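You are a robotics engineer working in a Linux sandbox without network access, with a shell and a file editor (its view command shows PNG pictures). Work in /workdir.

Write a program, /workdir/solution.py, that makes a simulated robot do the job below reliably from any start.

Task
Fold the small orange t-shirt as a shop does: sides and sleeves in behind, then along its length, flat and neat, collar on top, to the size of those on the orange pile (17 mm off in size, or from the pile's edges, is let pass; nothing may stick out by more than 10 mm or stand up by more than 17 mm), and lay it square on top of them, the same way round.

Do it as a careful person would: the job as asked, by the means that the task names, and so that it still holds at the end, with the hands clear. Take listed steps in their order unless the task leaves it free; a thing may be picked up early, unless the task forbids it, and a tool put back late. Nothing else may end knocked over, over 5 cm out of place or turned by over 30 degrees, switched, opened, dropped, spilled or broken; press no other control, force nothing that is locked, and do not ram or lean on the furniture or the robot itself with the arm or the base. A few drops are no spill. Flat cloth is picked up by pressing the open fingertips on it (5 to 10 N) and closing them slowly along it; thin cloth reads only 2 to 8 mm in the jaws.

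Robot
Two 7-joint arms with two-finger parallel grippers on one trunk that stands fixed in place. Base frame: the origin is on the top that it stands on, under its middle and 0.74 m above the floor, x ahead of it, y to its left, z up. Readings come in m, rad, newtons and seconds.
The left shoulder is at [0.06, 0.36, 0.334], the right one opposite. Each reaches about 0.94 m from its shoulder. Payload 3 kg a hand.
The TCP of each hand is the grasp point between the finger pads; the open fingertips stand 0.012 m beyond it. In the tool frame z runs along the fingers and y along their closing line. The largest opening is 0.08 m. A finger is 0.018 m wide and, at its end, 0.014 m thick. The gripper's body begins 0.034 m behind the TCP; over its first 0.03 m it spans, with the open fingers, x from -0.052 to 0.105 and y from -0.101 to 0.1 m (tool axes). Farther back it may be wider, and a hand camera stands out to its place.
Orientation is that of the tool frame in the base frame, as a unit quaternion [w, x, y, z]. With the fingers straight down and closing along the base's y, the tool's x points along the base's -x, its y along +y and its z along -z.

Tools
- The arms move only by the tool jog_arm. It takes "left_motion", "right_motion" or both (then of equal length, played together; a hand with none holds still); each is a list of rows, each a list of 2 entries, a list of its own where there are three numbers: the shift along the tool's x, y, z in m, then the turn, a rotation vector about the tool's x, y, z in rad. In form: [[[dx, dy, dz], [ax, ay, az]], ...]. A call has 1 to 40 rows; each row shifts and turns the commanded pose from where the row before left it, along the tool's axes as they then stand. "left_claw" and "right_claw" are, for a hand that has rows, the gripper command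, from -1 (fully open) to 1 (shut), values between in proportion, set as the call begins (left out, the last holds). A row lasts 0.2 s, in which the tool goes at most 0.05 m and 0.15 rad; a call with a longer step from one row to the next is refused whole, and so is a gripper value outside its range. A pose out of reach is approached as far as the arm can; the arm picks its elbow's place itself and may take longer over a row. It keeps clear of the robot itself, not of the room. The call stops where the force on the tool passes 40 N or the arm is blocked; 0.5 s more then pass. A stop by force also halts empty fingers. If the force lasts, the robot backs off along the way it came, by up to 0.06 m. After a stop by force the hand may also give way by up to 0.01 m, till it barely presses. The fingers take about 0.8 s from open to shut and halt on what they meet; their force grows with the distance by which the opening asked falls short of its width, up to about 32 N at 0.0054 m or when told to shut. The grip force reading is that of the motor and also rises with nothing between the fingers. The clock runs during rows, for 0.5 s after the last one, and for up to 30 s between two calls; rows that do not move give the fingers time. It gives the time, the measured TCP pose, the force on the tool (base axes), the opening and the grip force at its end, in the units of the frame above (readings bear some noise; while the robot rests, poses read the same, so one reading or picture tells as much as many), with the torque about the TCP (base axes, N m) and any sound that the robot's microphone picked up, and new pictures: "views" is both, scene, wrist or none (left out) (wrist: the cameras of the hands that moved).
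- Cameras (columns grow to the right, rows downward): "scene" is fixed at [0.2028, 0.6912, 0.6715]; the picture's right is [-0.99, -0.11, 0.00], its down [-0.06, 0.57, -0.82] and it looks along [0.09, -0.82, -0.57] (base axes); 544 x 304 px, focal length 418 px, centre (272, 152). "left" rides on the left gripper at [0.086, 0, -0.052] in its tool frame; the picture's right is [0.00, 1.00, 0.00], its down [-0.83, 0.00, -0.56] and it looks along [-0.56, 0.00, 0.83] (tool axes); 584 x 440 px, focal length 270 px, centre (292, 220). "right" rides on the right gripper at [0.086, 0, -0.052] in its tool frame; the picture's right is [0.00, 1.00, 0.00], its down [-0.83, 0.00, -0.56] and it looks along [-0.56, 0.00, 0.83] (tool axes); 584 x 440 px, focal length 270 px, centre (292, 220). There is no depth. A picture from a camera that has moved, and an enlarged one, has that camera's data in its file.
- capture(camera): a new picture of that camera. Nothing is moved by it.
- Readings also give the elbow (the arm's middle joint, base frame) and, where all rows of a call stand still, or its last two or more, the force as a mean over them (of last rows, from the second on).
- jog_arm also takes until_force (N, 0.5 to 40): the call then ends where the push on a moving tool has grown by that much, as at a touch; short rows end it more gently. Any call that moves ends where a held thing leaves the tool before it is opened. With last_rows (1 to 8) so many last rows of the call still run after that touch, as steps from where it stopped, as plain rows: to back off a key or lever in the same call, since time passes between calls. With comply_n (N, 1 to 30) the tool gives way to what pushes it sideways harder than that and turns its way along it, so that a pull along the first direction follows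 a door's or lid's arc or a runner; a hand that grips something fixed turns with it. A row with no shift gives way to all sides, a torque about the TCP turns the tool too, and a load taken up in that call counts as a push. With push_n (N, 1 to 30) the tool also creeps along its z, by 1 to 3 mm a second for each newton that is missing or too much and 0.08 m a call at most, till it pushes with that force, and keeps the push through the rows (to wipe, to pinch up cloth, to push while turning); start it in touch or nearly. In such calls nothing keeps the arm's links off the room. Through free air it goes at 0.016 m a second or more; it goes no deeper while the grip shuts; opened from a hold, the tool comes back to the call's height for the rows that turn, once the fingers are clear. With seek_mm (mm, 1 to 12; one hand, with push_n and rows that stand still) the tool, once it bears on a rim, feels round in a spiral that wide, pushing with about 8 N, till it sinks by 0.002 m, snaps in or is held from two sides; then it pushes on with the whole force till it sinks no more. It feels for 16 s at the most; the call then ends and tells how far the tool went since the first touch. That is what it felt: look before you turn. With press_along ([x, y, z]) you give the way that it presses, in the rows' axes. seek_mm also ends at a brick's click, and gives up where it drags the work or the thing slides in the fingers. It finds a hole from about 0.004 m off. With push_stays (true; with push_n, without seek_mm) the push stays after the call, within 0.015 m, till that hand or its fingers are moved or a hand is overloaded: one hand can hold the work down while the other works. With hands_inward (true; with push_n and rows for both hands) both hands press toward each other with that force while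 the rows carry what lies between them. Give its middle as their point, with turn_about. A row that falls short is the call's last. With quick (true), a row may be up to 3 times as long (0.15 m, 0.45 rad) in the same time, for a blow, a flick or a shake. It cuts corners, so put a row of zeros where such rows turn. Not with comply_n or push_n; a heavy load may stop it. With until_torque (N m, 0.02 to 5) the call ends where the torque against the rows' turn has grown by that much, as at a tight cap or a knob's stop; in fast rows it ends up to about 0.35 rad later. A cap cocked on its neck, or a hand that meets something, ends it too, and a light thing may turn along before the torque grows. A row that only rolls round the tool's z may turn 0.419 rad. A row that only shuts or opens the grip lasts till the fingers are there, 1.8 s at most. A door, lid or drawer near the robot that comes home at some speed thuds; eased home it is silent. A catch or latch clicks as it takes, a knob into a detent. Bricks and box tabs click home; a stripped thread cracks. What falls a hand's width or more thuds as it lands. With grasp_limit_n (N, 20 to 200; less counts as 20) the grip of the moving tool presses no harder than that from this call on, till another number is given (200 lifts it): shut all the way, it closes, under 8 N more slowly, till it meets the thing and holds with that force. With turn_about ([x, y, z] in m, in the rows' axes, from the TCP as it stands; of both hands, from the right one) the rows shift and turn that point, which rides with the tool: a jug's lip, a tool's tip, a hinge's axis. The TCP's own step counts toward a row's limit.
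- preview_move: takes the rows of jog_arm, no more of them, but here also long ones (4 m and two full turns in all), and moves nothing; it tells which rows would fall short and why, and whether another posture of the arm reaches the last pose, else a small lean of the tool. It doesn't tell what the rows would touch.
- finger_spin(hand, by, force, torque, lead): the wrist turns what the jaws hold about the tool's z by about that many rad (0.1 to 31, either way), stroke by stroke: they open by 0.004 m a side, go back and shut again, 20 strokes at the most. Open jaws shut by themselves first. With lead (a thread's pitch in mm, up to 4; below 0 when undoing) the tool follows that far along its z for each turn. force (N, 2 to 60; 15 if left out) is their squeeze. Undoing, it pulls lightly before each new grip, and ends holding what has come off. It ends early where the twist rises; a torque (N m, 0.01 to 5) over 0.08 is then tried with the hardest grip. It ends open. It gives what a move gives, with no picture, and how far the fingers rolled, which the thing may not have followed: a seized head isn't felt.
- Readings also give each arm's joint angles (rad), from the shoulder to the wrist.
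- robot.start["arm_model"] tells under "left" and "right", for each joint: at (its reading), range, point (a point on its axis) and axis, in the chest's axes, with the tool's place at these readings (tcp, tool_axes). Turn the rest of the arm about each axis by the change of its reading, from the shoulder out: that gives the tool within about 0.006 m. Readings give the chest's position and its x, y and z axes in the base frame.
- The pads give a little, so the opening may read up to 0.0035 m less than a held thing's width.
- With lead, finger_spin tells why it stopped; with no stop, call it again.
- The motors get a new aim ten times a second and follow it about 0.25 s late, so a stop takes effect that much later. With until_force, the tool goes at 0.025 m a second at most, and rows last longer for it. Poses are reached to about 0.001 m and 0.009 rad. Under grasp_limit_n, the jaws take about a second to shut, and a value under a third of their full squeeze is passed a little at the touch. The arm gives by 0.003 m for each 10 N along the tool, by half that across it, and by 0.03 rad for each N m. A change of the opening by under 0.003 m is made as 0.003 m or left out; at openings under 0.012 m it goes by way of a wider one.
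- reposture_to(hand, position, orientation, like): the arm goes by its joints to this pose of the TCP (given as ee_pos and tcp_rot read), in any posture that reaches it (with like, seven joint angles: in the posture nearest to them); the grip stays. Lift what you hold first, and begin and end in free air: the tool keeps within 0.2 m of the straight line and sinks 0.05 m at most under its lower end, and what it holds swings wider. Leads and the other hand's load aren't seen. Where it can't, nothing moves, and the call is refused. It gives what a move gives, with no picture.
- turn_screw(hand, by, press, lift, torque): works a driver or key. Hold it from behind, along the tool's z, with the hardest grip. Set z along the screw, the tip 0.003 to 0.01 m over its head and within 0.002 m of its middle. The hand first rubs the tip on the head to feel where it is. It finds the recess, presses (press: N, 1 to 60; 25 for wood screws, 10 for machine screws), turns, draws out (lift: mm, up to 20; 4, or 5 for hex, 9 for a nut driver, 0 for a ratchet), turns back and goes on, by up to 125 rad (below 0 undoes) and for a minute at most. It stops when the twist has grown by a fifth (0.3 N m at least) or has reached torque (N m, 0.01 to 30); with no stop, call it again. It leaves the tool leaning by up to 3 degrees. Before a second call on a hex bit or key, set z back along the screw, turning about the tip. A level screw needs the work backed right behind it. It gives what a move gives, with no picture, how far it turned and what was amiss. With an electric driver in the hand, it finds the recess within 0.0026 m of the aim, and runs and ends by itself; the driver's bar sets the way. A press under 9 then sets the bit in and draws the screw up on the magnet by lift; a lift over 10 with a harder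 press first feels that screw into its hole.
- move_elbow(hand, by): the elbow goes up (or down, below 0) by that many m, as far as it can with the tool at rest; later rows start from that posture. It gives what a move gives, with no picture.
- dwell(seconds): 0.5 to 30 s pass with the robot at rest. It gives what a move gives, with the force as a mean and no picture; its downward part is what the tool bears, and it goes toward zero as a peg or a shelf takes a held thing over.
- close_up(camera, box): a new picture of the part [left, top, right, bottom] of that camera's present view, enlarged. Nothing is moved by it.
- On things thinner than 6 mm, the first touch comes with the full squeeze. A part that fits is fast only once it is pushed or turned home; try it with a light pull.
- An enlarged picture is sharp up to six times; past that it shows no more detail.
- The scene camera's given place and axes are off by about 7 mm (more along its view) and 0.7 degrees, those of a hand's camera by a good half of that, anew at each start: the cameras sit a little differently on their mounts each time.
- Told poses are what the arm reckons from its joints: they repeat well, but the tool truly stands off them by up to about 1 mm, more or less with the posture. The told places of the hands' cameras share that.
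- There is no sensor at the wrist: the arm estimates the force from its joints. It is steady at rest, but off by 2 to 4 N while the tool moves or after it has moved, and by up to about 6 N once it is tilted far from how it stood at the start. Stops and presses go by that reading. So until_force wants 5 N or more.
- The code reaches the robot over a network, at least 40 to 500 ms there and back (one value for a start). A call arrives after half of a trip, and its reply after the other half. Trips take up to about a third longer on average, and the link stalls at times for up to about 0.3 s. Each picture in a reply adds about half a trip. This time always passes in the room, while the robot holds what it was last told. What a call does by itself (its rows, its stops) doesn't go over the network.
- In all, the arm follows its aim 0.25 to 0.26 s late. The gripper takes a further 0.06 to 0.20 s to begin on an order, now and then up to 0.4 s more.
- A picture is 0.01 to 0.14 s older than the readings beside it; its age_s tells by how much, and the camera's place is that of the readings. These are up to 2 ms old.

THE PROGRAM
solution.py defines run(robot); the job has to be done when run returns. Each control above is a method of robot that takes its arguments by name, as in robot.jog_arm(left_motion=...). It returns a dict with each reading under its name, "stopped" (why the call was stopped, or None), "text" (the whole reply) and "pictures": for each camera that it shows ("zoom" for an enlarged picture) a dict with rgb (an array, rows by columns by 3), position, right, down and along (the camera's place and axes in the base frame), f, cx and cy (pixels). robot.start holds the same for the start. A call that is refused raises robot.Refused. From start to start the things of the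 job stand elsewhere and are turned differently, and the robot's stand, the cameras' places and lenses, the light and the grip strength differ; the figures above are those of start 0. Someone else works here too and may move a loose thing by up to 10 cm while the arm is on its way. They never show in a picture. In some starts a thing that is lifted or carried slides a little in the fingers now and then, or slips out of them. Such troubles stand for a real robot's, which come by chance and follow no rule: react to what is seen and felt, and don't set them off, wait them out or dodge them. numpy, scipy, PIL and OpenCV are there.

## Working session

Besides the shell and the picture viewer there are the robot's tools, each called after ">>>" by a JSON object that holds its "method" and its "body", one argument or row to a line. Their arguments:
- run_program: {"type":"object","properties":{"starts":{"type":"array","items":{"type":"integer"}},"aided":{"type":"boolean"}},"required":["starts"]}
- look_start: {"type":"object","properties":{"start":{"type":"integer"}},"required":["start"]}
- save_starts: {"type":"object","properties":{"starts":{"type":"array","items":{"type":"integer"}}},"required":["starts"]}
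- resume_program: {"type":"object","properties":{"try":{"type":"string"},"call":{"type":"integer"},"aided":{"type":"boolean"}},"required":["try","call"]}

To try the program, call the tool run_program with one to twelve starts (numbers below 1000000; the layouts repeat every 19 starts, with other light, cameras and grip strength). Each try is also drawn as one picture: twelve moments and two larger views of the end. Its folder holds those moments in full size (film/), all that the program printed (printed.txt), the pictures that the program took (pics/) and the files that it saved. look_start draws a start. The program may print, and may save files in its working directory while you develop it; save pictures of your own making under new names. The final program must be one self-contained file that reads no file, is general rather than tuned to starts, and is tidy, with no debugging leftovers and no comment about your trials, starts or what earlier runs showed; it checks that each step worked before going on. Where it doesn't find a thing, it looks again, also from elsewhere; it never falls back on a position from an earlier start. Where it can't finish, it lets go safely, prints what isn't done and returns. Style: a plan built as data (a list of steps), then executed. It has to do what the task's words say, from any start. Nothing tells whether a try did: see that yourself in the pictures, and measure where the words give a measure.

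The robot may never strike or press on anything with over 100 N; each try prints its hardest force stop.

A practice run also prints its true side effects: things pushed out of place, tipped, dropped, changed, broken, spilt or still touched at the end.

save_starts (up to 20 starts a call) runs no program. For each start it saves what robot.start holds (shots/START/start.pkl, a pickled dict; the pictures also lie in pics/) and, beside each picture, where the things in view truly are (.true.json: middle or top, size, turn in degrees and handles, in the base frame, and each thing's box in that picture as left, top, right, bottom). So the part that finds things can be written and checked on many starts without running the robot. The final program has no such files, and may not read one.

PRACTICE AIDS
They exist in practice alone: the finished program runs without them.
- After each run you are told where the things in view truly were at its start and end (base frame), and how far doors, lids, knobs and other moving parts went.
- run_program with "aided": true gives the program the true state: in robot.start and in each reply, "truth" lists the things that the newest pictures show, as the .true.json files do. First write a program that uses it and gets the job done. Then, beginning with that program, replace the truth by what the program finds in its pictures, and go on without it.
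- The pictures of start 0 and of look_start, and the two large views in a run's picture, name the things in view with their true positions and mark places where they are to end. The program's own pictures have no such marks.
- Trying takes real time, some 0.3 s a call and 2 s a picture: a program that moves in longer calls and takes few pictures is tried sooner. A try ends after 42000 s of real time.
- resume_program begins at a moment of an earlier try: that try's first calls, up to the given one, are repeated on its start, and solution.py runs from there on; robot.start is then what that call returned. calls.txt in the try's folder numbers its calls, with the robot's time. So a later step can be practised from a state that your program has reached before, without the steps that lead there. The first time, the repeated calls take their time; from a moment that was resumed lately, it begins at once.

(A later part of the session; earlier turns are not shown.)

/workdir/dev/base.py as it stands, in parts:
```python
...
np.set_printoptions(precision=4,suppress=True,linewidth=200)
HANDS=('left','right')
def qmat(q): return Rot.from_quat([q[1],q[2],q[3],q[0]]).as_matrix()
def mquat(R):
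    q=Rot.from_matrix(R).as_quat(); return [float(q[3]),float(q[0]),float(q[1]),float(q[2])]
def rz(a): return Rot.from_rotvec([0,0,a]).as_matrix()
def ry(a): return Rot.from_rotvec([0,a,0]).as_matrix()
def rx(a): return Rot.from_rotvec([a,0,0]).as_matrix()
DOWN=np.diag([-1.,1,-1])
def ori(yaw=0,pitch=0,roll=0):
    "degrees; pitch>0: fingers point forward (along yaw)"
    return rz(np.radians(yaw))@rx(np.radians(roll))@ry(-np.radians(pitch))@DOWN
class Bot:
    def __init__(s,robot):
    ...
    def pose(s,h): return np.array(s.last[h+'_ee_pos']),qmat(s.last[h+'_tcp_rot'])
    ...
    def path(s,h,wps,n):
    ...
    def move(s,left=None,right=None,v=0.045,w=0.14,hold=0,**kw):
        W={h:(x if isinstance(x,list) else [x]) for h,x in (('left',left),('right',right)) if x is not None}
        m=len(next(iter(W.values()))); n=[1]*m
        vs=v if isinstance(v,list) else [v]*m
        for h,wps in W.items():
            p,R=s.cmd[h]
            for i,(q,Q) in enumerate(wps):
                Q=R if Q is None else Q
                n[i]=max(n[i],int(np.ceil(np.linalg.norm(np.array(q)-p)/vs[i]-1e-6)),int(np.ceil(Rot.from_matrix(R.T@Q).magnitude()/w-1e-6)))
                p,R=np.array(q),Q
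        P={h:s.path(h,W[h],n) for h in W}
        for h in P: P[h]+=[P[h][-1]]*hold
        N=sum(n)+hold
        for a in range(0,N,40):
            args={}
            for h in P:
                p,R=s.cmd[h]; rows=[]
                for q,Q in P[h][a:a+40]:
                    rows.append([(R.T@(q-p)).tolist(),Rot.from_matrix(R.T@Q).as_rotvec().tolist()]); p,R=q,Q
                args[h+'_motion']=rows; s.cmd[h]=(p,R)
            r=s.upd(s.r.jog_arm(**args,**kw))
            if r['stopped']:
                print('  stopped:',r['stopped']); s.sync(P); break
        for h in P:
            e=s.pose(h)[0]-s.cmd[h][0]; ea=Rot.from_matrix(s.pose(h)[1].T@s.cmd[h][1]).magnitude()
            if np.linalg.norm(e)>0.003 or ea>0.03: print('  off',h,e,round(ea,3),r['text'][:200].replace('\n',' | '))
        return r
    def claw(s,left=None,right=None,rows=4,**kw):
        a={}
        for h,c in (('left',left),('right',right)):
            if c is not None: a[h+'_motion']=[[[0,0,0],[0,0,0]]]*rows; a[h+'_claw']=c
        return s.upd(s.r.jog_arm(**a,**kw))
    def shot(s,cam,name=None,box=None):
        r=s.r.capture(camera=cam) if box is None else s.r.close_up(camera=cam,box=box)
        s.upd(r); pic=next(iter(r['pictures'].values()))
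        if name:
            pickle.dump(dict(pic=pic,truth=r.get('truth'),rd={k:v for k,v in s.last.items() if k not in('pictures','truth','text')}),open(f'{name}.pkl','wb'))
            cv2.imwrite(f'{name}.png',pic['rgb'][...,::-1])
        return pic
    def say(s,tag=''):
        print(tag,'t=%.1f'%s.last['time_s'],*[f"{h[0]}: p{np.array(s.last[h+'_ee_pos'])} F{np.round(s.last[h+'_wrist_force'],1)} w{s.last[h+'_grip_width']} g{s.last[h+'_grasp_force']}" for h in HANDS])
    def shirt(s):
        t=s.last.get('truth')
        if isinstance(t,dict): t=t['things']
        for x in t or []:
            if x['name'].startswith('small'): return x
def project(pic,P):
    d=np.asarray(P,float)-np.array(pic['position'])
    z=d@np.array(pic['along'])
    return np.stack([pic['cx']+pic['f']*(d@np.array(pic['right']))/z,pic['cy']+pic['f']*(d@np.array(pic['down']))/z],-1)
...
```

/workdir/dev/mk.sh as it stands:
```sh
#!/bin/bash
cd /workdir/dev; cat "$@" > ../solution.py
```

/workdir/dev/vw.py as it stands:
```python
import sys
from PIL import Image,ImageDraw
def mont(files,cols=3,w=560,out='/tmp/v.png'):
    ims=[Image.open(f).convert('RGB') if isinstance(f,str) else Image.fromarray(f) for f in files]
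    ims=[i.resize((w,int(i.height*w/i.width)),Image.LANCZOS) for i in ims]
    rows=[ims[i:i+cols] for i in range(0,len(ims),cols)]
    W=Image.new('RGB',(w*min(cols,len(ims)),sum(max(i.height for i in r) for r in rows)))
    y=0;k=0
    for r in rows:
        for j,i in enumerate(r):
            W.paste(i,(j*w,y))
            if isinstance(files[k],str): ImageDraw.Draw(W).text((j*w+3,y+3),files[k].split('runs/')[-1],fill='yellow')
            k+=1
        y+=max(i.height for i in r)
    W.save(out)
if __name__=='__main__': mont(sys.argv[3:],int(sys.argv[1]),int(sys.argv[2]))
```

>>> {"method": "run_program", "body": {
  "starts": [2,5,7,9,11,4],
  "aided": true
}}

```text
start 2: the program ran to its end; ended at 43 s after 25 calls; force stops 0; side effects: kt tee is still touched; picture: runs/007_start2/film.png
truly, at the start (base frame, m): small orange t-shirt middle [0.333, 0.108, 0.022], its own corners (two of the hem, then the upper outer ends) [[0.388, 0.105, 0.003], [0.326, 0.104, 0.002], [0.332, 0.178, 0.001], [0.319, -0.015, 0.001]], the middle of its top edge [0.276, 0.097, 0.002], 22% lying open; folded orange t-shirt middle [0.67, 0.362, 0.037], turned 23.0 degrees; folded orange t-shirt middle [0.661, 0.365, 0.016], turned 20.0 degrees; shirt board middle [0.664, 0.365, 0.003], turned 22.0 degrees
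truly, at the end (base frame, m): small orange t-shirt middle [0.391, 0.003, 0.353], its own corners (two of the hem, then the upper outer ends) [[0.369, -0.027, 0.241], [0.383, -0.246, 0.45], [0.407, -0.114, 0.162], [0.379, 0.243, 0.447]], the middle of its top edge [0.434, 0.113, 0.282], 21% lying open
down t=4.9 l: p[0.3802 0.3507 0.3498] F[-3.9 -3.7 -0.6] w0.08 g0.0 r: p[0.3332 0.1081 0.0402] F[ 1.  -1.3  0.2] w0.08 g0.1
shut t=7.7 l: p[0.3802 0.3506 0.3498] F[-3.9 -3.8 -0.6] w0.08 g0.0 r: p[0.3337 0.108  0.0406] F[ 1.9 -1.9  1.4] w0.0105 g28.0
up t=11.6 l: p[0.3802 0.3505 0.3498] F[-3.9 -3.9 -1. ] w0.08 g0.0 r: p[0.3802 0.0001 0.6805] F[ 0.2 -3.2 -3.5] w0.0102 g27.1
[[0.43  0.071 0.634]
 [0.382 0.086 0.624]
 [0.399 0.105 0.595]
 [0.382 0.053 0.522]
 [0.352 0.067 0.62 ]]
raised t=15.0 l: p[0.3798 0.2505 0.2498] F[-4.1 -2.  -0.5] w0.08 g0.1 r: p[ 0.3798 -0.0001  0.3773] F[-0.1 -1.8 -2.3] w0.0102 g27.2
[[0.435 0.066 0.329]
 [0.382 0.084 0.32 ]
 [0.399 0.102 0.289]
 [0.381 0.05  0.219]
 [0.352 0.065 0.316]]
[0.381 0.05  0.218]
taken t=20.8 l: p[0.3801 0.0501 0.2367] F[-4.3 -4.1 -1.2] w0.0037 g29.6 r: p[ 0.3797 -0.      0.3775] F[-1.7 -3.2 -3. ] w0.0102 g27.2
[0.379 0.058 0.222]
swapped t=29.1 l: p[0.3792 0.0003 0.7499] F[-1.5 -2.5 -1.1] w0.0037 g30.2 r: p[ 0.3794 -0.3295  0.3999] F[ 1.1 -4.  -2.6] w0.0797 g0.0
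[[ 0.43  -0.016  0.446]
 [ 0.366  0.013  0.282]
 [ 0.406 -0.043  0.313]
 [ 0.378  0.017  0.746]
 [ 0.311 -0.033  0.549]]
raised t=31.9 l: p[0.3793 0.0005 0.6873] F[-1.2 -3.8 -0.2] w0.0037 g29.6 r: p[ 0.3795 -0.2488  0.2501] F[ 0.5 -3.  -0.5] w0.0797 g0.1
[[ 0.427 -0.027  0.383]
 [ 0.357 -0.001  0.218]
 [ 0.4   -0.06   0.251]
 [ 0.378  0.017  0.684]
 [ 0.311 -0.034  0.486]]
[0.36  0.001 0.218]
taken t=38.3 l: p[0.3791 0.0003 0.6873] F[ 0.5 -2.8 -0.8] w0.0037 g30.6 r: p[ 0.3564 -0.0002  0.2363] F[-0.1 -4.4 -1.1] w0.0025 g30.0
[ 0.363 -0.011  0.221]
L 0.4515711904008049
stretched t=41.9 l: p[0.38   0.2266 0.4497] F[-2.3 -3.8 -1.3] w0.0037 g29.8 r: p[ 0.3801 -0.2249  0.4494] F[-1.6 -3.1 -3.6] w0.0025 g29.8
[[ 0.368 -0.027  0.24 ]
 [ 0.383 -0.246  0.45 ]
 [ 0.409 -0.115  0.163]
 [ 0.379  0.243  0.447]
 [ 0.429  0.114  0.281]]
401.7088871002197

start 5: the program ran to its end; ended at 42 s after 25 calls; force stops 0; side effects: kt tee is still touched; picture: runs/007_start5/film.png
truly, at the start (base frame, m): small orange t-shirt middle [0.418, 0.038, 0.022], its own corners (two of the hem, then the upper outer ends) [[0.462, 0.005, 0.003], [0.411, 0.039, 0.002], [0.456, 0.097, 0.001], [0.337, -0.055, 0.002]], the middle of its top edge [0.365, 0.062, 0.002], 22% lying open; folded orange t-shirt middle [0.731, 0.302, 0.037], turned 65.0 degrees; folded orange t-shirt middle [0.719, 0.302, 0.016], turned 63.0 degrees; shirt board middle [0.725, 0.3, 0.003], turned 64.0 degrees
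truly, at the end (base frame, m): small orange t-shirt middle [0.376, -0.005, 0.356], its own corners (two of the hem, then the upper outer ends) [[0.384, -0.044, 0.249], [0.382, -0.235, 0.434], [0.378, -0.133, 0.172], [0.379, 0.241, 0.439]], the middle of its top edge [0.366, 0.117, 0.255], 25% lying open
  off right [-0.0004  0.0009  0.004 ] 0.011 time_s: 4.8 | left_ee_pos: [0.3797, 0.3498, 0.3492] | left_tcp_rot: [0.333, 0.623, 0.624, -0.333] | left_wrist_force: [2.2, 3.1, 1.0] | left_torque: [-0.05, -0.04, -0.34] | left_grip_width: 0.0799 | left_grasp_fo
down t=4.8 l: p[0.3797 0.3498 0.3492] F[2.2 3.1 1. ] w0.0799 g0.0 r: p[0.4576 0.0689 0.029 ] F[ 0.9  1.8 10.4] w0.0799 g0.1
shut t=7.7 l: p[0.3797 0.3498 0.3492] F[2.1 3.2 0.8] w0.0799 g0.0 r: p[0.4588 0.069  0.0295] F[ 1.1 -0.1  9.7] w0.0129 g31.1
up t=12.0 l: p[0.3797 0.3497 0.3492] F[2.2 3.1 1.1] w0.0799 g0.2 r: p[ 0.381  -0.0004  0.6804] F[ 0.  -1.8 -2.3] w0.0122 g29.6
[[ 0.426 -0.024  0.466]
 [ 0.397  0.026  0.617]
 [ 0.411  0.021  0.66 ]
 [ 0.381  0.048  0.353]
 [ 0.363  0.055  0.521]]
raised t=14.6 l: p[0.3797 0.2503 0.25  ] F[ 1.5  5.2 -0.9] w0.0799 g0.0 r: p[ 0.3801 -0.0003  0.5471] F[ 0.6  0.1 -1.2] w0.0122 g29.6
[[ 0.425 -0.025  0.333]
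 [ 0.396  0.026  0.484]
 [ 0.411  0.021  0.527]
 [ 0.379  0.047  0.22 ]
 [ 0.361  0.054  0.388]]
[0.379 0.047 0.22 ]
taken t=20.5 l: p[0.3787 0.0472 0.2382] F[ 0.5  5.9 -2.5] w0.0026 g30.8 r: p[ 0.38   -0.0004  0.5473] F[ 0.4  0.3 -2. ] w0.0122 g29.7
[0.379 0.046 0.22 ]
swapped t=28.4 l: p[0.379  0.0003 0.7502] F[ 0.7  3.7 -1.6] w0.0026 g30.4 r: p[ 0.3797 -0.3301  0.4001] F[-0.5  0.3 -0.8] w0.0799 g0.1
[[ 0.399  0.04   0.442]
 [ 0.374  0.034  0.279]
 [ 0.32  -0.063  0.313]
 [ 0.379  0.014  0.737]
 [ 0.365  0.034  0.551]]
raised t=31.1 l: p[0.3793 0.0005 0.6911] F[ 1.4  4.4 -0.6] w0.0026 g31.7 r: p[ 0.3798 -0.2499  0.2503] F[-1.5 -3.2 -2.1] w0.0799 g0.0
[[ 0.404  0.047  0.384]
 [ 0.369  0.041  0.221]
 [ 0.322 -0.059  0.254]
 [ 0.379  0.014  0.678]
 [ 0.366  0.035  0.492]]
[0.387 0.044 0.222]
taken t=37.3 l: p[0.3792 0.0003 0.6911] F[ 1.1  4.6 -1. ] w0.0026 g30.3 r: p[0.3682 0.0412 0.2399] F[-1.7 -5.2 -3.3] w0.003 g30.8
[0.371 0.049 0.224]
L 0.4531834617459027
stretched t=40.8 l: p[0.3791 0.2267 0.4501] F[ 0.8  2.7 -0.3] w0.0026 g31.3 r: p[ 0.3799 -0.2264  0.4501] F[ 1.7 -0.1 -0.7] w0.003 g31.0
[[ 0.384 -0.043  0.248]
 [ 0.382 -0.235  0.434]
 [ 0.364 -0.134  0.177]
 [ 0.379  0.241  0.439]
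 [ 0.401  0.113  0.261]]
402.01526403427124

start 7: the program ran to its end; ended at 43 s after 25 calls; force stops 0; side effects: kt tee is still touched; picture: runs/007_start7/film.png
truly, at the start (base frame, m): small orange t-shirt middle [0.294, 0.146, 0.022], its own corners (two of the hem, then the upper outer ends) [[0.35, 0.141, 0.003], [0.288, 0.143, 0.002], [0.298, 0.216, 0.001], [0.274, 0.025, 0.002]], the middle of its top edge [0.237, 0.139, 0.002], 22% lying open; folded orange t-shirt middle [0.537, 0.405, 0.037], turned 27.0 degrees; folded orange t-shirt middle [0.529, 0.41, 0.016], turned 24.0 degrees; shirt board middle [0.53, 0.407, 0.003], turned 26.0 degrees
truly, at the end (base frame, m): small orange t-shirt middle [0.379, 0.029, 0.398], its own corners (two of the hem, then the upper outer ends) [[0.4, 0.215, 0.47], [0.405, 0.042, 0.249], [0.378, -0.226, 0.443], [0.378, 0.221, 0.436]], the middle of its top edge [0.327, -0.005, 0.363], 23% lying open
down t=4.8 l: p[0.3801 0.3498 0.3499] F[-1.6  0.2  0.4] w0.08 g0.0 r: p[0.2551 0.1463 0.0342] F[-0.6  1.1  0.2] w0.08 g0.0
shut t=7.5 l: p[0.3802 0.3498 0.3499] F[-1.5  0.2  0.4] w0.08 g0.1 r: p[0.2551 0.1456 0.0344] F[0.4 1.5 0.1] w0.0085 g35.4
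up t=11.7 l: p[0.3802 0.3498 0.3499] F[-1.2  0.1  0.2] w0.08 g0.0 r: p[ 0.3796 -0.0009  0.6801] F[ 0.9  2.3 -0.7] w0.0083 g35.1
[[0.401 0.09  0.568]
 [0.368 0.074 0.603]
 [0.394 0.12  0.571]
 [0.36  0.05  0.521]
 [0.337 0.06  0.633]]
raised t=14.9 l: p[0.38   0.2495 0.2499] F[-1.1 -0.3  0.6] w0.08 g0.0 r: p[ 0.3801 -0.0002  0.3785] F[ 0.3  1.3 -0.1] w0.0083 g35.4
[[0.402 0.091 0.266]
 [0.368 0.075 0.301]
 [0.394 0.123 0.27 ]
 [0.359 0.051 0.22 ]
 [0.338 0.061 0.332]]
[0.355 0.04  0.219]
taken t=21.1 l: p[0.3588 0.0508 0.2375] F[-0.1  0.3  0.9] w0.005 g37.5 r: p[ 0.3794 -0.0002  0.3786] F[-0.4 -0.5  0.8] w0.0083 g35.4
[0.357 0.044 0.224]
swapped t=29.9 l: p[0.3795 0.0002 0.7502] F[-0.8 -0.3 -0.5] w0.005 g38.1 r: p[ 0.3789 -0.3303  0.4001] F[-0.3  2.  -0.1] w0.0797 g0.0
[[ 0.4    0.001  0.772]
 [ 0.32   0.015  0.49 ]
 [ 0.416 -0.061  0.311]
 [ 0.378  0.006  0.736]
 [ 0.319 -0.072  0.552]]
raised t=32.6 l: p[0.3796 0.0002 0.6593] F[-0.7 -0.5  1.8] w0.005 g37.5 r: p[ 0.3791 -0.2505  0.2498] F[0.2 1.1 1.9] w0.0797 g0.0
[[ 0.4    0.001  0.681]
 [ 0.325  0.025  0.398]
 [ 0.406 -0.07   0.219]
 [ 0.378  0.006  0.645]
 [ 0.313 -0.065  0.462]]
[ 0.406 -0.07   0.219]
taken t=38.3 l: p[0.3795 0.0002 0.6592] F[ 0.3 -0.6 -0.2] w0.005 g37.6 r: p[ 0.4059 -0.0705  0.2372] F[-0.7  1.7  0.1] w0.0037 g38.5
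[ 0.405 -0.07   0.224]
L 0.4286950547883659
stretched t=41.7 l: p[0.3793 0.2142 0.4499] F[-1.9 -0.7  0.3] w0.005 g38.1 r: p[ 0.379  -0.2153  0.45  ] F[1.  1.6 1.4] w0.0037 g37.5
[[ 0.4    0.215  0.47 ]
 [ 0.407  0.043  0.249]
 [ 0.378 -0.226  0.443]
 [ 0.378  0.221  0.436]
 [ 0.327 -0.005  0.363]]
401.1457657814026

start 9: the program ran to its end; ended at 41 s after 25 calls; force stops 0; side effects: kt tee is still touched; picture: runs/007_start9/film.png
truly, at the start (base frame, m): small orange t-shirt middle [0.322, 0.066, 0.022], its own corners (two of the hem, then the upper outer ends) [[0.364, 0.03, 0.003], [0.315, 0.067, 0.002], [0.364, 0.122, 0.001], [0.236, -0.023, 0.002]], the middle of its top edge [0.27, 0.093, 0.002], 22% lying open; folded orange t-shirt middle [0.589, 0.31, 0.037], turned 74.0 degrees; folded orange t-shirt middle [0.582, 0.311, 0.016], turned 71.0 degrees; shirt board middle [0.583, 0.307, 0.003], turned 73.0 degrees
truly, at the end (base frame, m): small orange t-shirt middle [0.369, 0.002, 0.351], its own corners (two of the hem, then the upper outer ends) [[0.38, -0.256, 0.444], [0.384, -0.04, 0.241], [0.381, 0.253, 0.443], [0.355, -0.113, 0.159]], the middle of its top edge [0.37, 0.13, 0.264], 21% lying open
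down t=4.6 l: p[0.3798 0.35   0.3504] F[-0.5 -2.7  1.7] w0.08 g0.1 r: p[0.3221 0.0071 0.0226] F[-1.7 -1.2  9.7] w0.08 g0.1
shut t=7.2 l: p[0.3797 0.35   0.3504] F[-0.5 -2.8  1.7] w0.08 g0.1 r: p[0.3219 0.0069 0.0228] F[-0.6 -3.9 11. ] w0.0115 g21.5
up t=11.2 l: p[0.3798 0.35   0.3504] F[-0.5 -2.7  1.7] w0.08 g0.1 r: p[ 0.3796 -0.0003  0.68  ] F[ 0.8 -3.1 -1.4] w0.0108 g20.6
[[0.405 0.044 0.656]
 [0.402 0.023 0.565]
 [0.433 0.085 0.488]
 [0.35  0.014 0.596]
 [0.365 0.086 0.544]]
raised t=13.9 l: p[0.3803 0.2502 0.2502] F[-1.4 -2.   2.2] w0.08 g0.1 r: p[ 0.3795 -0.0001  0.4108] F[-0.8 -2.5 -0.8] w0.0108 g20.6
[[0.405 0.043 0.387]
 [0.404 0.019 0.297]
 [0.435 0.078 0.217]
 [0.35  0.014 0.326]
 [0.367 0.082 0.273]]
[0.432 0.068 0.218]
taken t=22.5 l: p[0.435  0.0774 0.2356] F[-1.1 -2.2  2.4] w0.0037 g4.8 r: p[ 0.3789 -0.0004  0.4112] F[-0.8 -2.1 -0.7] w0.0108 g20.7
[0.437 0.08  0.217]
swapped t=29.7 l: p[0.3797 0.0007 0.7509] F[ 0.  -1.4  0.7] w0.0037 g5.6 r: p[ 0.3797 -0.3294  0.3993] F[ 0.1 -1.8 -0.7] w0.0798 g0.0
[[ 0.4   -0.064  0.266]
 [ 0.371  0.02   0.43 ]
 [ 0.381  0.016  0.741]
 [ 0.316 -0.01   0.311]
 [ 0.394  0.044  0.557]]
raised t=32.1 l: p[0.3801 0.0007 0.7042] F[-1.5 -2.1  2. ] w0.0037 g5.3 r: p[ 0.3795 -0.2492  0.2493] F[ 0.5 -3.2 -1.2] w0.0798 g0.1
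[[ 0.409 -0.053  0.219]
 [ 0.366  0.025  0.385]
 [ 0.381  0.017  0.695]
 [ 0.319 -0.008  0.264]
 [ 0.391  0.047  0.512]]
[ 0.405 -0.055  0.219]
taken t=36.7 l: p[0.3802 0.0006 0.704 ] F[-0.9 -1.8  1.2] w0.0037 g5.1 r: p[ 0.4088 -0.052   0.2366] F[-0.3 -4.2 -1.3] w0.0028 g21.9
[ 0.409 -0.06   0.216]
L 0.47121914222578004
stretched t=39.7 l: p[0.3798 0.2355 0.4504] F[-0.6 -2.2  0.9] w0.0037 g5.0 r: p[ 0.3802 -0.2353  0.4491] F[-0.7 -1.6 -0.1] w0.0028 g22.2
[[ 0.38  -0.256  0.444]
 [ 0.385 -0.04   0.242]
 [ 0.381  0.253  0.443]
 [ 0.354 -0.113  0.159]
 [ 0.371  0.13   0.264]]
379.2674913406372

start 11: the program ran to its end; ended at 38 s after 25 calls; force stops 0; side effects: kt tee is still touched; picture: runs/007_start11/film.png
truly, at the start (base frame, m): small orange t-shirt middle [0.405, 0.122, 0.022], its own corners (two of the hem, then the upper outer ends) [[0.457, 0.103, 0.003], [0.398, 0.12, 0.002], [0.424, 0.189, 0.001], [0.356, 0.009, 0.002]], the middle of its top edge [0.347, 0.129, 0.002], 22% lying open; folded orange t-shirt middle [0.634, 0.386, 0.037], turned 60.0 degrees; folded orange t-shirt middle [0.618, 0.384, 0.016], turned 57.0 degrees; shirt board middle [0.627, 0.384, 0.003], turned 59.0 degrees
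truly, at the end (base frame, m): small orange t-shirt middle [0.376, 0.008, 0.353], its own corners (two of the hem, then the upper outer ends) [[0.383, -0.244, 0.44], [0.405, -0.039, 0.242], [0.384, 0.236, 0.427], [0.371, -0.099, 0.16]], the middle of its top edge [0.367, 0.141, 0.271], 20% lying open
down t=4.6 l: p[0.38   0.3499 0.3496] F[ 0.  1. -2.] w0.0799 g0.0 r: p[0.4355 0.082  0.026 ] F[-1.7  0.8  7.4] w0.0799 g0.1
shut t=7.3 l: p[0.38   0.3499 0.3497] F[ 0.   1.  -1.9] w0.0799 g0.1 r: p[0.4353 0.0826 0.0271] F[-2.   1.7  8.4] w0.0095 g30.3
up t=11.4 l: p[0.3801 0.3498 0.3496] F[-0.2  0.9 -2.6] w0.0799 g0.0 r: p[0.3802 0.0009 0.6799] F[-1.   0.6  1.9] w0.0092 g29.5
[[0.407 0.041 0.658]
 [0.415 0.061 0.594]
 [0.442 0.084 0.554]
 [0.371 0.017 0.561]
 [0.382 0.09  0.549]]
raised t=14.5 l: p[0.3802 0.2501 0.2494] F[ 0.4  0.4 -2.5] w0.0799 g0.0 r: p[0.3801 0.0007 0.346 ] F[-1.8 -0.3  3.1] w0.0092 g29.7
[[0.408 0.04  0.324]
 [0.416 0.057 0.259]
 [0.445 0.075 0.219]
 [0.372 0.017 0.227]
 [0.384 0.085 0.213]]
[0.448 0.053 0.221]
taken t=19.3 l: p[0.4451 0.0752 0.2362] F[ 0.4  1.7 -2.5] w0.0034 g30.9 r: p[0.3799 0.0006 0.3459] F[-1.7 -0.2  2.1] w0.0092 g29.4
[0.449 0.059 0.217]
swapped t=26.6 l: p[0.3806 0.0002 0.7498] F[ 0.   0.7 -2.5] w0.0034 g31.2 r: p[ 0.38   -0.3298  0.401 ] F[-2.5  1.3  3.1] w0.0799 g0.0
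[[ 0.405 -0.098  0.282]
 [ 0.43   0.022  0.438]
 [ 0.384  0.003  0.727]
 [ 0.321 -0.032  0.329]
 [ 0.365  0.037  0.573]]
raised t=28.9 l: p[ 0.3804 -0.0005  0.6873] F[ 0.   0.9 -2.8] w0.0034 g31.1 r: p[ 0.3801 -0.2502  0.2509] F[-1.6  0.4  3.5] w0.0799 g0.0
[[ 0.409 -0.094  0.219]
 [ 0.424  0.035  0.377]
 [ 0.384  0.003  0.664]
 [ 0.327 -0.038  0.267]
 [ 0.345  0.037  0.51 ]]
[ 0.406 -0.094  0.219]
taken t=33.8 l: p[ 0.3804 -0.0004  0.6872] F[ 1.3 -0.9 -3.5] w0.0034 g30.4 r: p[ 0.4088 -0.0938  0.2375] F[-3.2 -2.   1.8] w0.0031 g30.9
[ 0.412 -0.095  0.22 ]
L 0.4601741083546531
stretched t=36.9 l: p[0.3801 0.2303 0.4495] F[-0.6 -1.1 -3.2] w0.0034 g31.4 r: p[ 0.3799 -0.2302  0.4503] F[-2.4  0.8  0.7] w0.0031 g30.4
[[ 0.383 -0.244  0.44 ]
 [ 0.402 -0.039  0.241]
 [ 0.384  0.236  0.427]
 [ 0.367 -0.099  0.16 ]
 [ 0.365  0.141  0.271]]
337.4243423938751

start 4: the program ran to its end; ended at 45 s after 25 calls; force stops 0; side effects: kt tee is still touched; picture: runs/007_start4/film.png
truly, at the start (base frame, m): small orange t-shirt middle [0.325, 0.08, 0.022], its own corners (two of the hem, then the upper outer ends) [[0.373, 0.051, 0.003], [0.318, 0.08, 0.002], [0.358, 0.142, 0.001], [0.254, -0.021, 0.002]], the middle of its top edge [0.27, 0.098, 0.002], 22% lying open; folded orange t-shirt middle [0.551, 0.309, 0.037], turned 69.0 degrees; folded orange t-shirt middle [0.541, 0.309, 0.016], turned 67.0 degrees; shirt board middle [0.545, 0.306, 0.003], turned 68.0 degrees
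truly, at the end (base frame, m): small orange t-shirt middle [0.379, -0.04, 0.378], its own corners (two of the hem, then the upper outer ends) [[0.38, 0.247, 0.429], [0.332, -0.033, 0.401], [0.381, -0.25, 0.424], [0.357, -0.019, 0.188]], the middle of its top edge [0.356, -0.199, 0.384], 23% lying open
down t=4.7 l: p[0.3803 0.3494 0.3498] F[ 2.5 -1.4  0.9] w0.08 g0.1 r: p[0.3248 0.1297 0.0308] F[-0.5 -0.6  0.8] w0.08 g0.1
shut t=7.9 l: p[0.3803 0.3494 0.3498] F[ 2.6 -1.4  0.8] w0.08 g0.1 r: p[0.3246 0.1297 0.0311] F[ 0.7 -2.   2. ] w0.0103 g37.9
up t=11.9 l: p[0.3803 0.3494 0.3498] F[ 2.6 -1.4  0.9] w0.08 g0.0 r: p[ 0.3798 -0.0007  0.6812] F[-0.4  1.1 -1.1] w0.0103 g37.4
[[ 0.431 -0.041  0.432]
 [ 0.373  0.025  0.607]
 [ 0.377  0.075  0.59 ]
 [ 0.341 -0.003  0.518]
 [ 0.362  0.015  0.63 ]]
raised t=14.6 l: p[0.3804 0.2494 0.2497] F[ 2.4 -1.8 -0.4] w0.08 g0.1 r: p[ 0.38   -0.0003  0.4679] F[-0.4 -0.3 -0.2] w0.0103 g37.7
[[ 0.432 -0.049  0.219]
 [ 0.374  0.025  0.394]
 [ 0.378  0.07   0.375]
 [ 0.344 -0.002  0.305]
 [ 0.362  0.015  0.417]]
[ 0.426 -0.054  0.219]
taken t=20.0 l: p[ 0.4321 -0.0491  0.2372] F[ 3.5 -2.6 -1.5] w0.0025 g39.8 r: p[ 0.38   -0.0004  0.468 ] F[ 0.1 -1.9 -0.1] w0.0103 g37.1
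[ 0.431 -0.063  0.219]
swapped t=27.5 l: p[ 0.3807 -0.0017  0.7495] F[ 1.9 -0.8 -0.9] w0.0025 g39.5 r: p[ 0.3799 -0.3308  0.4   ] F[-2.7  0.  -0.9] w0.08 g0.0
[[ 0.38   0.004  0.728]
 [ 0.355 -0.088  0.493]
 [ 0.41  -0.018  0.248]
 [ 0.323 -0.06   0.396]
 [ 0.371 -0.047  0.309]]
raised t=30.6 l: p[ 0.3813 -0.0007  0.722 ] F[ 2.5 -1.  -1.3] w0.0025 g40.4 r: p[ 0.38   -0.2504  0.2505] F[-1.4  0.3 -1.4] w0.08 g0.1
[[ 0.381  0.005  0.7  ]
 [ 0.359 -0.086  0.465]
 [ 0.417 -0.016  0.221]
 [ 0.325 -0.064  0.369]
 [ 0.373 -0.045  0.281]]
[ 0.414 -0.009  0.22 ]
taken t=40.4 l: p[ 0.3811 -0.0013  0.7218] F[ 2.3 -0.6 -1. ] w0.0025 g39.8 r: p[ 0.4169 -0.0167  0.2397] F[-0.3 -0.3 -2.1] w0.003 g18.3
[0.42  0.002 0.221]
L 0.4836726268872366
stretched t=43.8 l: p[0.3805 0.2411 0.4504] F[ 0.9 -3.1  0.1] w0.0025 g40.2 r: p[ 0.38   -0.2424  0.4502] F[-0.4  0.2 -0.3] w0.003 g18.0
[[ 0.38   0.248  0.429]
 [ 0.332 -0.033  0.401]
 [ 0.381 -0.25   0.424]
 [ 0.362 -0.019  0.188]
 [ 0.356 -0.199  0.384]]
408.3149812221527
```

```bash
cd /workdir/dev; cat > /tmp/o.py <<'E'
import sys,glob; sys.path.insert(0,'/workdir/dev')
from base import *
from vw import mont
ims=[]
for s in [2,5,7,4]:
  for n in ['h0a','h1a','h1b','h1c']:
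    d=pickle.load(open(f'/workdir/runs/007_start{s}/{n}.pkl','rb')); p=d['pic']; o=p['rgb'].copy()
    t=[x for x in d['truth'] if x['name'].startswith('small')][0]
    for k,uv in enumerate(project(p,t['own_corners']+[t['neck']])):
        cv2.circle(o,tuple(int(x) for x in uv),4,[(0,255,0),(0,255,0),(0,255,255),(0,255,255),(255,0,255)][k],1)
    ims.append(o[::-1,::-1].copy())
mont(ims,4,440)
E
python3 /tmp/o.py
```

```text
(no output)
```

View /tmp/v.png

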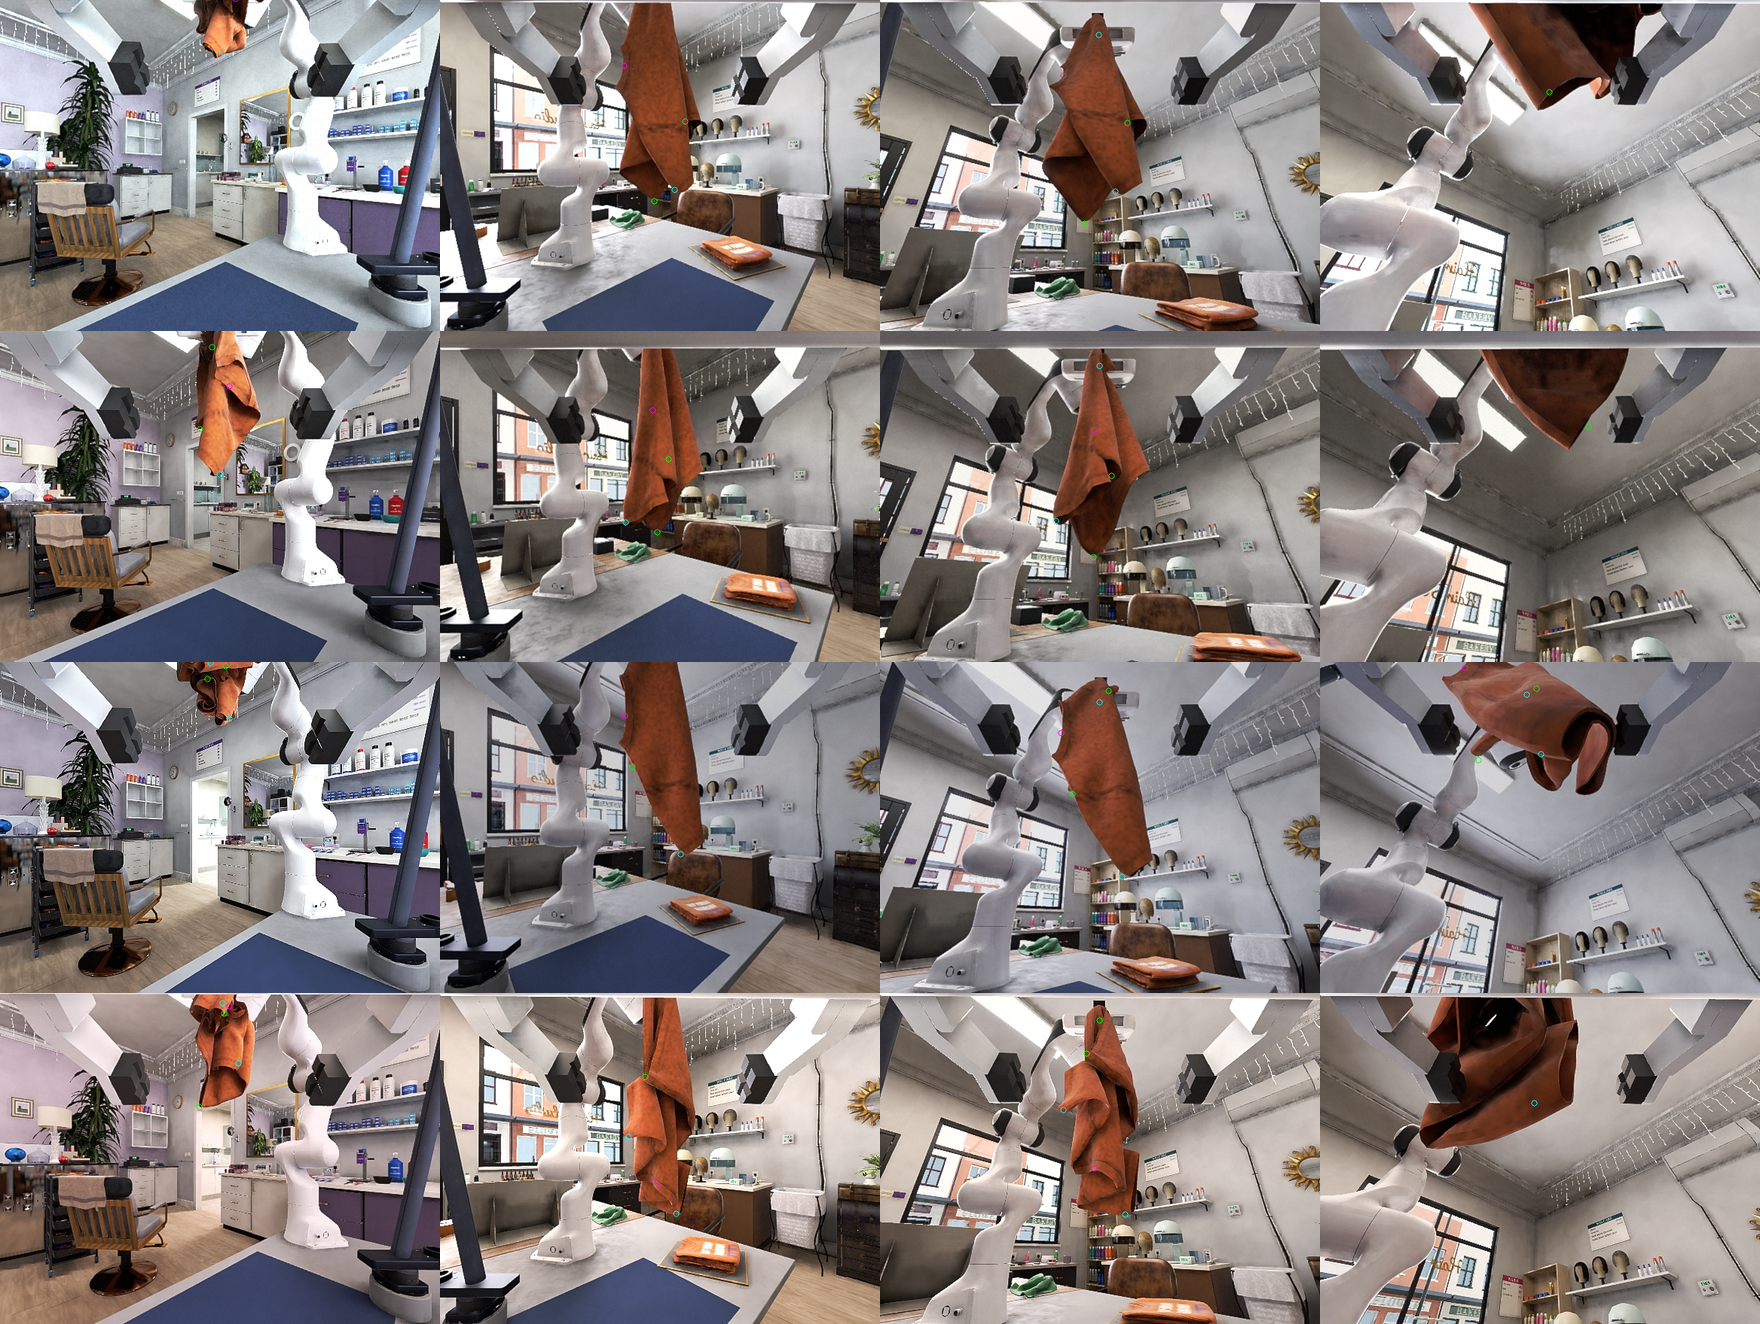

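```bash
cd /workdir/dev; python3 - <<'E'
s=open('base.py').read()
s=s.replace("HANDS=('left','right')","""HANDS=('left','right')
_LOG=[]
def log(*a):
    with open('log.txt','a') as f: print(*a,file=f)
H=np.array([0.38,0.0,0])
def at(dy,z,dx=0): return H+[dx,dy,z]
SG={'left':1,'right':-1}; OT={'left':'right','right':'left'}
def corners(b):
    s=b.shirt(); return np.array(s['own_corners']+[s['neck']])
def mv(b,d,**k): return b.move(**d,**k)
def V(*a): return np.array(a,float)
""",1).replace("print('  stopped:'","log('  stopped:'").replace("print('  off',h,e,round(ea,3),r['text'][:200].replace('\\n',' | '))","log('  off',h,e,round(ea,3))").replace("        print(tag,'t=","        log(tag,'t=")
open('base.py','w').write(s)
E
cat > e6.py <<'E'
def run(robot):
    b=Bot(robot); t=time.time()
    c=np.array(b.shirt()['centre']); k=int(round(c[0]*1000))
    var={333:0,418:1,294:2,322:3,405:4,325:5}[k]
    C=corners(b); u=C[2]-C[3]; u[2]=0; u/=np.linalg.norm(u); a=np.arctan2(u[1],u[0])-np.radians(57)
    g=c+rz(a)@[0,0.05,0]
    b.move(left=(at(0.35,0.35),ori(-90,56)),right=([g[0],g[1],0.1],ori(90+np.degrees(a),0)))
    b.move(right=([g[0],g[1],0.03],None),v=0.03); b.say('down')
    b.claw(right=1,rows=1); b.say('shut')
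    b.move(right=[([g[0],g[1],0.3],None),(at(0,0.5),ori(90,30))],hold=3); b.say('up')
    hold='right'
    for it in range(2):
        tk=OT[hold]; sg=SG[tk]
        b.shot(tk,f'h{it}a'); C=corners(b); log(C)
        if it==0:
            i=np.argmin(C[:2,2]); p=b.cmd[hold][0]+[0,0,0.22-C[i,2]]
            mv(b,{hold:(p,None),tk:(at(sg*0.25,0.25),ori(-90*sg,80))},hold=2); b.say('raised')
            b.shot(tk,f'h{it}b'); C=corners(b); log(C); tip=C[i]
            mv(b,{tk:[(tip+[0,sg*0.07,0.0],ori(-90*sg,100)),(tip+[0,0,0.015],None)]},v=[0.045,0.02])
        else:
            i=1-i
            for rep in range(2):
                d=C[i]-b.cmd[hold][0]; az=np.degrees(np.arctan2(d[1],d[0])); log('az',az)
                e=(-90-az+180)%360-180
                if abs(e)<35: break
                e=np.clip(e,-100,100)
                mv(b,{hold:(b.cmd[hold][0],rz(np.radians(e))@b.cmd[hold][1])},hold=3)
                b.shot(tk,f'h{it}b{rep}'); C=corners(b); log(C)
            tip=C[i]; d=tip-b.cmd[hold][0]; d[2]=0; d/=np.linalg.norm(d); az=np.degrees(np.arctan2(-d[1],-d[0])); az=np.clip(az,30,150)
            mv(b,{tk:[(tip+d*0.07,ori(az,90)),(tip-d*0.008+[0,0,0.008],None)]},v=[0.045,0.02])
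        b.shot(tk,f'h{it}c'); log(corners(b)[i])
        b.claw(**{tk:1},rows=1); b.say('taken')
        if it==0:
            mv(b,{'left':(at(0.1,0.5),ori(-90,45)),'right':(at(-0.1,0.5),ori(90,45))})
            b.claw(**{hold:-1},rows=1)
            mv(b,{tk:(at(0.05,0.62),ori(-90*sg,15)),hold:(at(-sg*0.33,0.3),ori(90*sg,62))},hold=2); b.say('swapped')
            hold=tk
    L=np.linalg.norm(b.pose('left')[0]-b.pose('right')[0]); log('L',L)
    L=max(L,0.25)
    x0,x1=[(0.15,0.5),(0.15,0.52),(0.5,0.15),(0.5,0.15),(0.5,0.17),(0.15,0.45)][var]
    y=[0.03,0.03,0.06,0.0,0.06,0.0][var]
    def both(x,z,pit=45): return {'left':(V(x,y+L/2,z),ori(-90,pit)),'right':(V(x,y-L/2,z),ori(90,pit))}
    mv(b,both(0.38,0.5),hold=2); b.say('stretched')
    b.shot('scene','st'); log(corners(b))
    mv(b,both(max(x0,0.2),0.42)); b.shot('scene','st1'); log(corners(b))
    mv(b,both(max(x0,0.2)*0.8+0.2*x1,0.28),v=0.03); b.shot('scene','st2'); log(corners(b))
    mv(b,both(x1,0.035,30),v=0.03); b.shot('scene','st3'); log(corners(b)); b.say('laid')
    b.claw(left=-0.3,right=-0.3,rows=1)
    b.move(left=[(b.cmd['left'][0]+[0,0.04,0.04],None),(V(0.3,0.2,0.3),ori(-30,0)),(V(0.30,0.05,0.45),ori(0,-34))],right=[(b.cmd['right'][0]+[0,-0.04,0.04],None),(V(0.3,-0.3,0.3),ori(45,0)),(V(0.3,-0.35,0.3),ori(45,0))],left_claw=-1,right_claw=-1)
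    b.shot('left','top'); log(b.shirt())
    log(time.time()-t)
E
./mk.sh base.py e6.py
```

```text
(no output)
```

>>> {"method": "run_program", "body": {
  "starts": [2,5,7,9,11,4],
  "aided": true
}}

```text
start 2: the program ran to its end; ended at 64 s after 32 calls; force stops 0; side effects: none; picture: runs/008_start2/film.png
truly, at the start (base frame, m): small orange t-shirt middle [0.333, 0.108, 0.022], its own corners (two of the hem, then the upper outer ends) [[0.388, 0.105, 0.003], [0.326, 0.104, 0.002], [0.332, 0.178, 0.001], [0.319, -0.015, 0.001]], the middle of its top edge [0.276, 0.097, 0.002], 22% lying open; folded orange t-shirt middle [0.67, 0.362, 0.037], turned 23.0 degrees; folded orange t-shirt middle [0.661, 0.365, 0.016], turned 20.0 degrees; shirt board middle [0.664, 0.365, 0.003], turned 22.0 degrees
truly, at the end (base frame, m): small orange t-shirt middle [0.31, -0.007, 0.012], its own corners (two of the hem, then the upper outer ends) [[0.377, 0.092, 0.009], [0.394, -0.087, 0.029], [0.185, -0.163, 0.004], [0.272, 0.124, 0.001]], the middle of its top edge [0.173, -0.029, 0.002], 54% lying open

start 5: the program ran to its end; ended at 62 s after 32 calls; force stops 0; side effects: none; picture: runs/008_start5/film.png
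truly, at the start (base frame, m): small orange t-shirt middle [0.418, 0.038, 0.022], its own corners (two of the hem, then the upper outer ends) [[0.462, 0.005, 0.003], [0.411, 0.039, 0.002], [0.456, 0.097, 0.001], [0.337, -0.055, 0.002]], the middle of its top edge [0.365, 0.062, 0.002], 22% lying open; folded orange t-shirt middle [0.731, 0.302, 0.037], turned 65.0 degrees; folded orange t-shirt middle [0.719, 0.302, 0.016], turned 63.0 degrees; shirt board middle [0.725, 0.3, 0.003], turned 64.0 degrees
truly, at the end (base frame, m): small orange t-shirt middle [0.339, 0.035, 0.01], its own corners (two of the hem, then the upper outer ends) [[0.567, 0.18, 0.006], [0.524, -0.12, 0.012], [0.184, -0.079, 0.005], [0.233, 0.181, 0.001]], the middle of its top edge [0.194, 0.0, 0.004], 71% lying open

start 7: the program ran to its end; ended at 53 s after 28 calls; force stops 0; side effects: none; picture: runs/008_start7/film.png
truly, at the start (base frame, m): small orange t-shirt middle [0.294, 0.146, 0.022], its own corners (two of the hem, then the upper outer ends) [[0.35, 0.141, 0.003], [0.288, 0.143, 0.002], [0.298, 0.216, 0.001], [0.274, 0.025, 0.002]], the middle of its top edge [0.237, 0.139, 0.002], 22% lying open; folded orange t-shirt middle [0.537, 0.405, 0.037], turned 27.0 degrees; folded orange t-shirt middle [0.529, 0.41, 0.016], turned 24.0 degrees; shirt board middle [0.53, 0.407, 0.003], turned 26.0 degrees
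truly, at the end (base frame, m): small orange t-shirt middle [0.396, 0.05, -0.003], its own corners (two of the hem, then the upper outer ends) [[0.327, 0.196, 0.043], [0.23, -0.035, 0.012], [0.452, -0.057, -0.149], [0.476, 0.21, 0.02]], the middle of its top edge [0.526, 0.05, 0.002], 51% lying open

start 9: the program ran to its end; ended at 44 s after 28 calls; force stops 0; side effects: none; picture: runs/008_start9/film.png
truly, at the start (base frame, m): small orange t-shirt middle [0.322, 0.066, 0.022], its own corners (two of the hem, then the upper outer ends) [[0.364, 0.03, 0.003], [0.315, 0.067, 0.002], [0.364, 0.122, 0.001], [0.236, -0.023, 0.002]], the middle of its top edge [0.27, 0.093, 0.002], 22% lying open; folded orange t-shirt middle [0.589, 0.31, 0.037], turned 74.0 degrees; folded orange t-shirt middle [0.582, 0.311, 0.016], turned 71.0 degrees; shirt board middle [0.583, 0.307, 0.003], turned 73.0 degrees
truly, at the end (base frame, m): small orange t-shirt middle [0.358, -0.007, 0.006], its own corners (two of the hem, then the upper outer ends) [[0.159, 0.155, 0.007], [0.143, -0.154, 0.01], [0.458, -0.205, -0.056], [0.472, 0.177, 0.014]], the middle of its top edge [0.508, -0.01, 0.003], 82% lying open

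start 11: the program ran to its end; ended at 53 s after 30 calls; force stops 0; side effects: none; picture: runs/008_start11/film.png
truly, at the start (base frame, m): small orange t-shirt middle [0.405, 0.122, 0.022], its own corners (two of the hem, then the upper outer ends) [[0.457, 0.103, 0.003], [0.398, 0.12, 0.002], [0.424, 0.189, 0.001], [0.356, 0.009, 0.002]], the middle of its top edge [0.347, 0.129, 0.002], 22% lying open; folded orange t-shirt middle [0.634, 0.386, 0.037], turned 60.0 degrees; folded orange t-shirt middle [0.618, 0.384, 0.016], turned 57.0 degrees; shirt board middle [0.627, 0.384, 0.003], turned 59.0 degrees
truly, at the end (base frame, m): small orange t-shirt middle [0.398, 0.037, 0.012], its own corners (two of the hem, then the upper outer ends) [[0.287, 0.193, 0.02], [0.242, -0.073, 0.003], [0.412, -0.087, 0.005], [0.522, 0.201, 0.014]], the middle of its top edge [0.521, 0.019, 0.002], 55% lying open

start 4: the program ran to its end; ended at 51 s after 30 calls; force stops 0; side effects: none; picture: runs/008_start4/film.png
truly, at the start (base frame, m): small orange t-shirt middle [0.325, 0.08, 0.022], its own corners (two of the hem, then the upper outer ends) [[0.373, 0.051, 0.003], [0.318, 0.08, 0.002], [0.358, 0.142, 0.001], [0.254, -0.021, 0.002]], the middle of its top edge [0.27, 0.098, 0.002], 22% lying open; folded orange t-shirt middle [0.551, 0.309, 0.037], turned 69.0 degrees; folded orange t-shirt middle [0.541, 0.309, 0.016], turned 67.0 degrees; shirt board middle [0.545, 0.306, 0.003], turned 68.0 degrees
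truly, at the end (base frame, m): small orange t-shirt middle [0.286, 0.003, 0.013], its own corners (two of the hem, then the upper outer ends) [[0.304, 0.075, 0.04], [0.358, -0.045, 0.025], [0.203, -0.157, 0.001], [0.21, 0.153, 0.001]], the middle of its top edge [0.219, 0.005, 0.002], 46% lying open
```

```bash
cd /workdir/dev; cat > tv.py <<'E'
import sys,glob; sys.path.insert(0,'/workdir/dev')
from base import *
from vw import mont
def marked(f,flip=False):
    d=pickle.load(open(f,'rb')); p=d['pic']; o=p['rgb'].copy()
    t=[x for x in (d['truth'] or []) if x['name'].startswith('small')]
    if t:
      t=t[0]
      for k,uv in enumerate(project(p,t['own_corners']+[t['neck']])):
        cv2.circle(o,tuple(int(x) for x in np.clip(uv,-99,999)),4,[(0,255,0),(0,255,0),(0,255,255),(0,255,255),(255,0,255)][k],1)
    if flip or p['down'][2]>0.5: o=o[::-1,::-1].copy()
    cv2.putText(o,f.split('runs/')[-1][:-4],(3,14),0,0.5,(255,255,0),1)
    return o
if __name__=='__main__': mont([marked(f) for f in sys.argv[3:]],int(sys.argv[1]),int(sys.argv[2]))
E
python3 tv.py 3 584 ../runs/008_start*/top.pkl; grep -E "taken|L |off|stopped|laid" ../runs/008_start{5,9}/log.txt | cut -c1-200
```

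```text
../runs/008_start5/log.txt:taken t=20.0 l: p[ 0.4361 -0.0615  0.2341] F[ 0.5  5.8 -2.4] w0.0026 g31.3 r: p[ 0.3809 -0.0001  0.4561] F[ 0.9 -0.3 -1.6] w0.0104 g28.6
../runs/008_start5/log.txt:taken t=40.7 l: p[0.3802 0.0503 0.6207] F[ 0.7 -0.7 -0.1] w0.0026 g31.7 r: p[0.3846 0.0009 0.3622] F[-0.9 -3.4 -1.9] w0.0026 g30.8
../runs/008_start5/log.txt:L 0.2632146842408303
../runs/008_start5/log.txt:  off left [-0.033   0.0008  0.0763] 0.004
../runs/008_start5/log.txt:  off right [-0.0318  0.0001  0.07  ] 0.004
../runs/008_start5/log.txt:  off left [-0.0339  0.0001  0.0755] 0.007
../runs/008_start5/log.txt:  off right [-0.0318  0.0007  0.0703] 0.003
../runs/008_start5/log.txt:laid t=54.4 l: p[0.4861 0.1617 0.1105] F[-0.5  2.1  0.5] w0.0026 g31.2 r: p[ 0.4882 -0.1009  0.1053] F[ 0.8 -0.3 -0.2] w0.0026 g30.8
../runs/008_start5/log.txt:  off left [-0.0339  0.0009  0.0767] 0.008
../runs/008_start5/log.txt:  off right [-0.0322 -0.0001  0.0709] 0.003
../runs/008_start9/log.txt:taken t=18.5 l: p[ 0.4281 -0.0687  0.2371] F[-0.6 -2.4  3. ] w0.0025 g21.3 r: p[0.3799 0.0002 0.4619] F[-1.6 -1.4 -1.4] w0.0115 g20.9
../runs/008_start9/log.txt:taken t=30.7 l: p[0.3804 0.0501 0.6208] F[-0.4 -0.2 -0.6] w0.0025 g22.0 r: p[ 0.3666 -0.0339  0.3648] F[ 0.3 -4.  -1.5] w0.0023 g21.7
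../runs/008_start9/log.txt:L 0.26978220845711826
../runs/008_start9/log.txt:laid t=41.0 l: p[0.151  0.1351 0.0361] F[-0.2 -1.5  1.4] w0.0025 g21.9 r: p[ 0.1502 -0.1348  0.0351] F[ 0.5 -1.5 -0.2] w0.0023 g21.9
../runs/008_start9/log.txt:  off left [-0.1492  0.0963 -0.4027] 1.858
../runs/008_start9/log.txt:  off right [-0.1492  0.2033 -0.2533] 0.94
```

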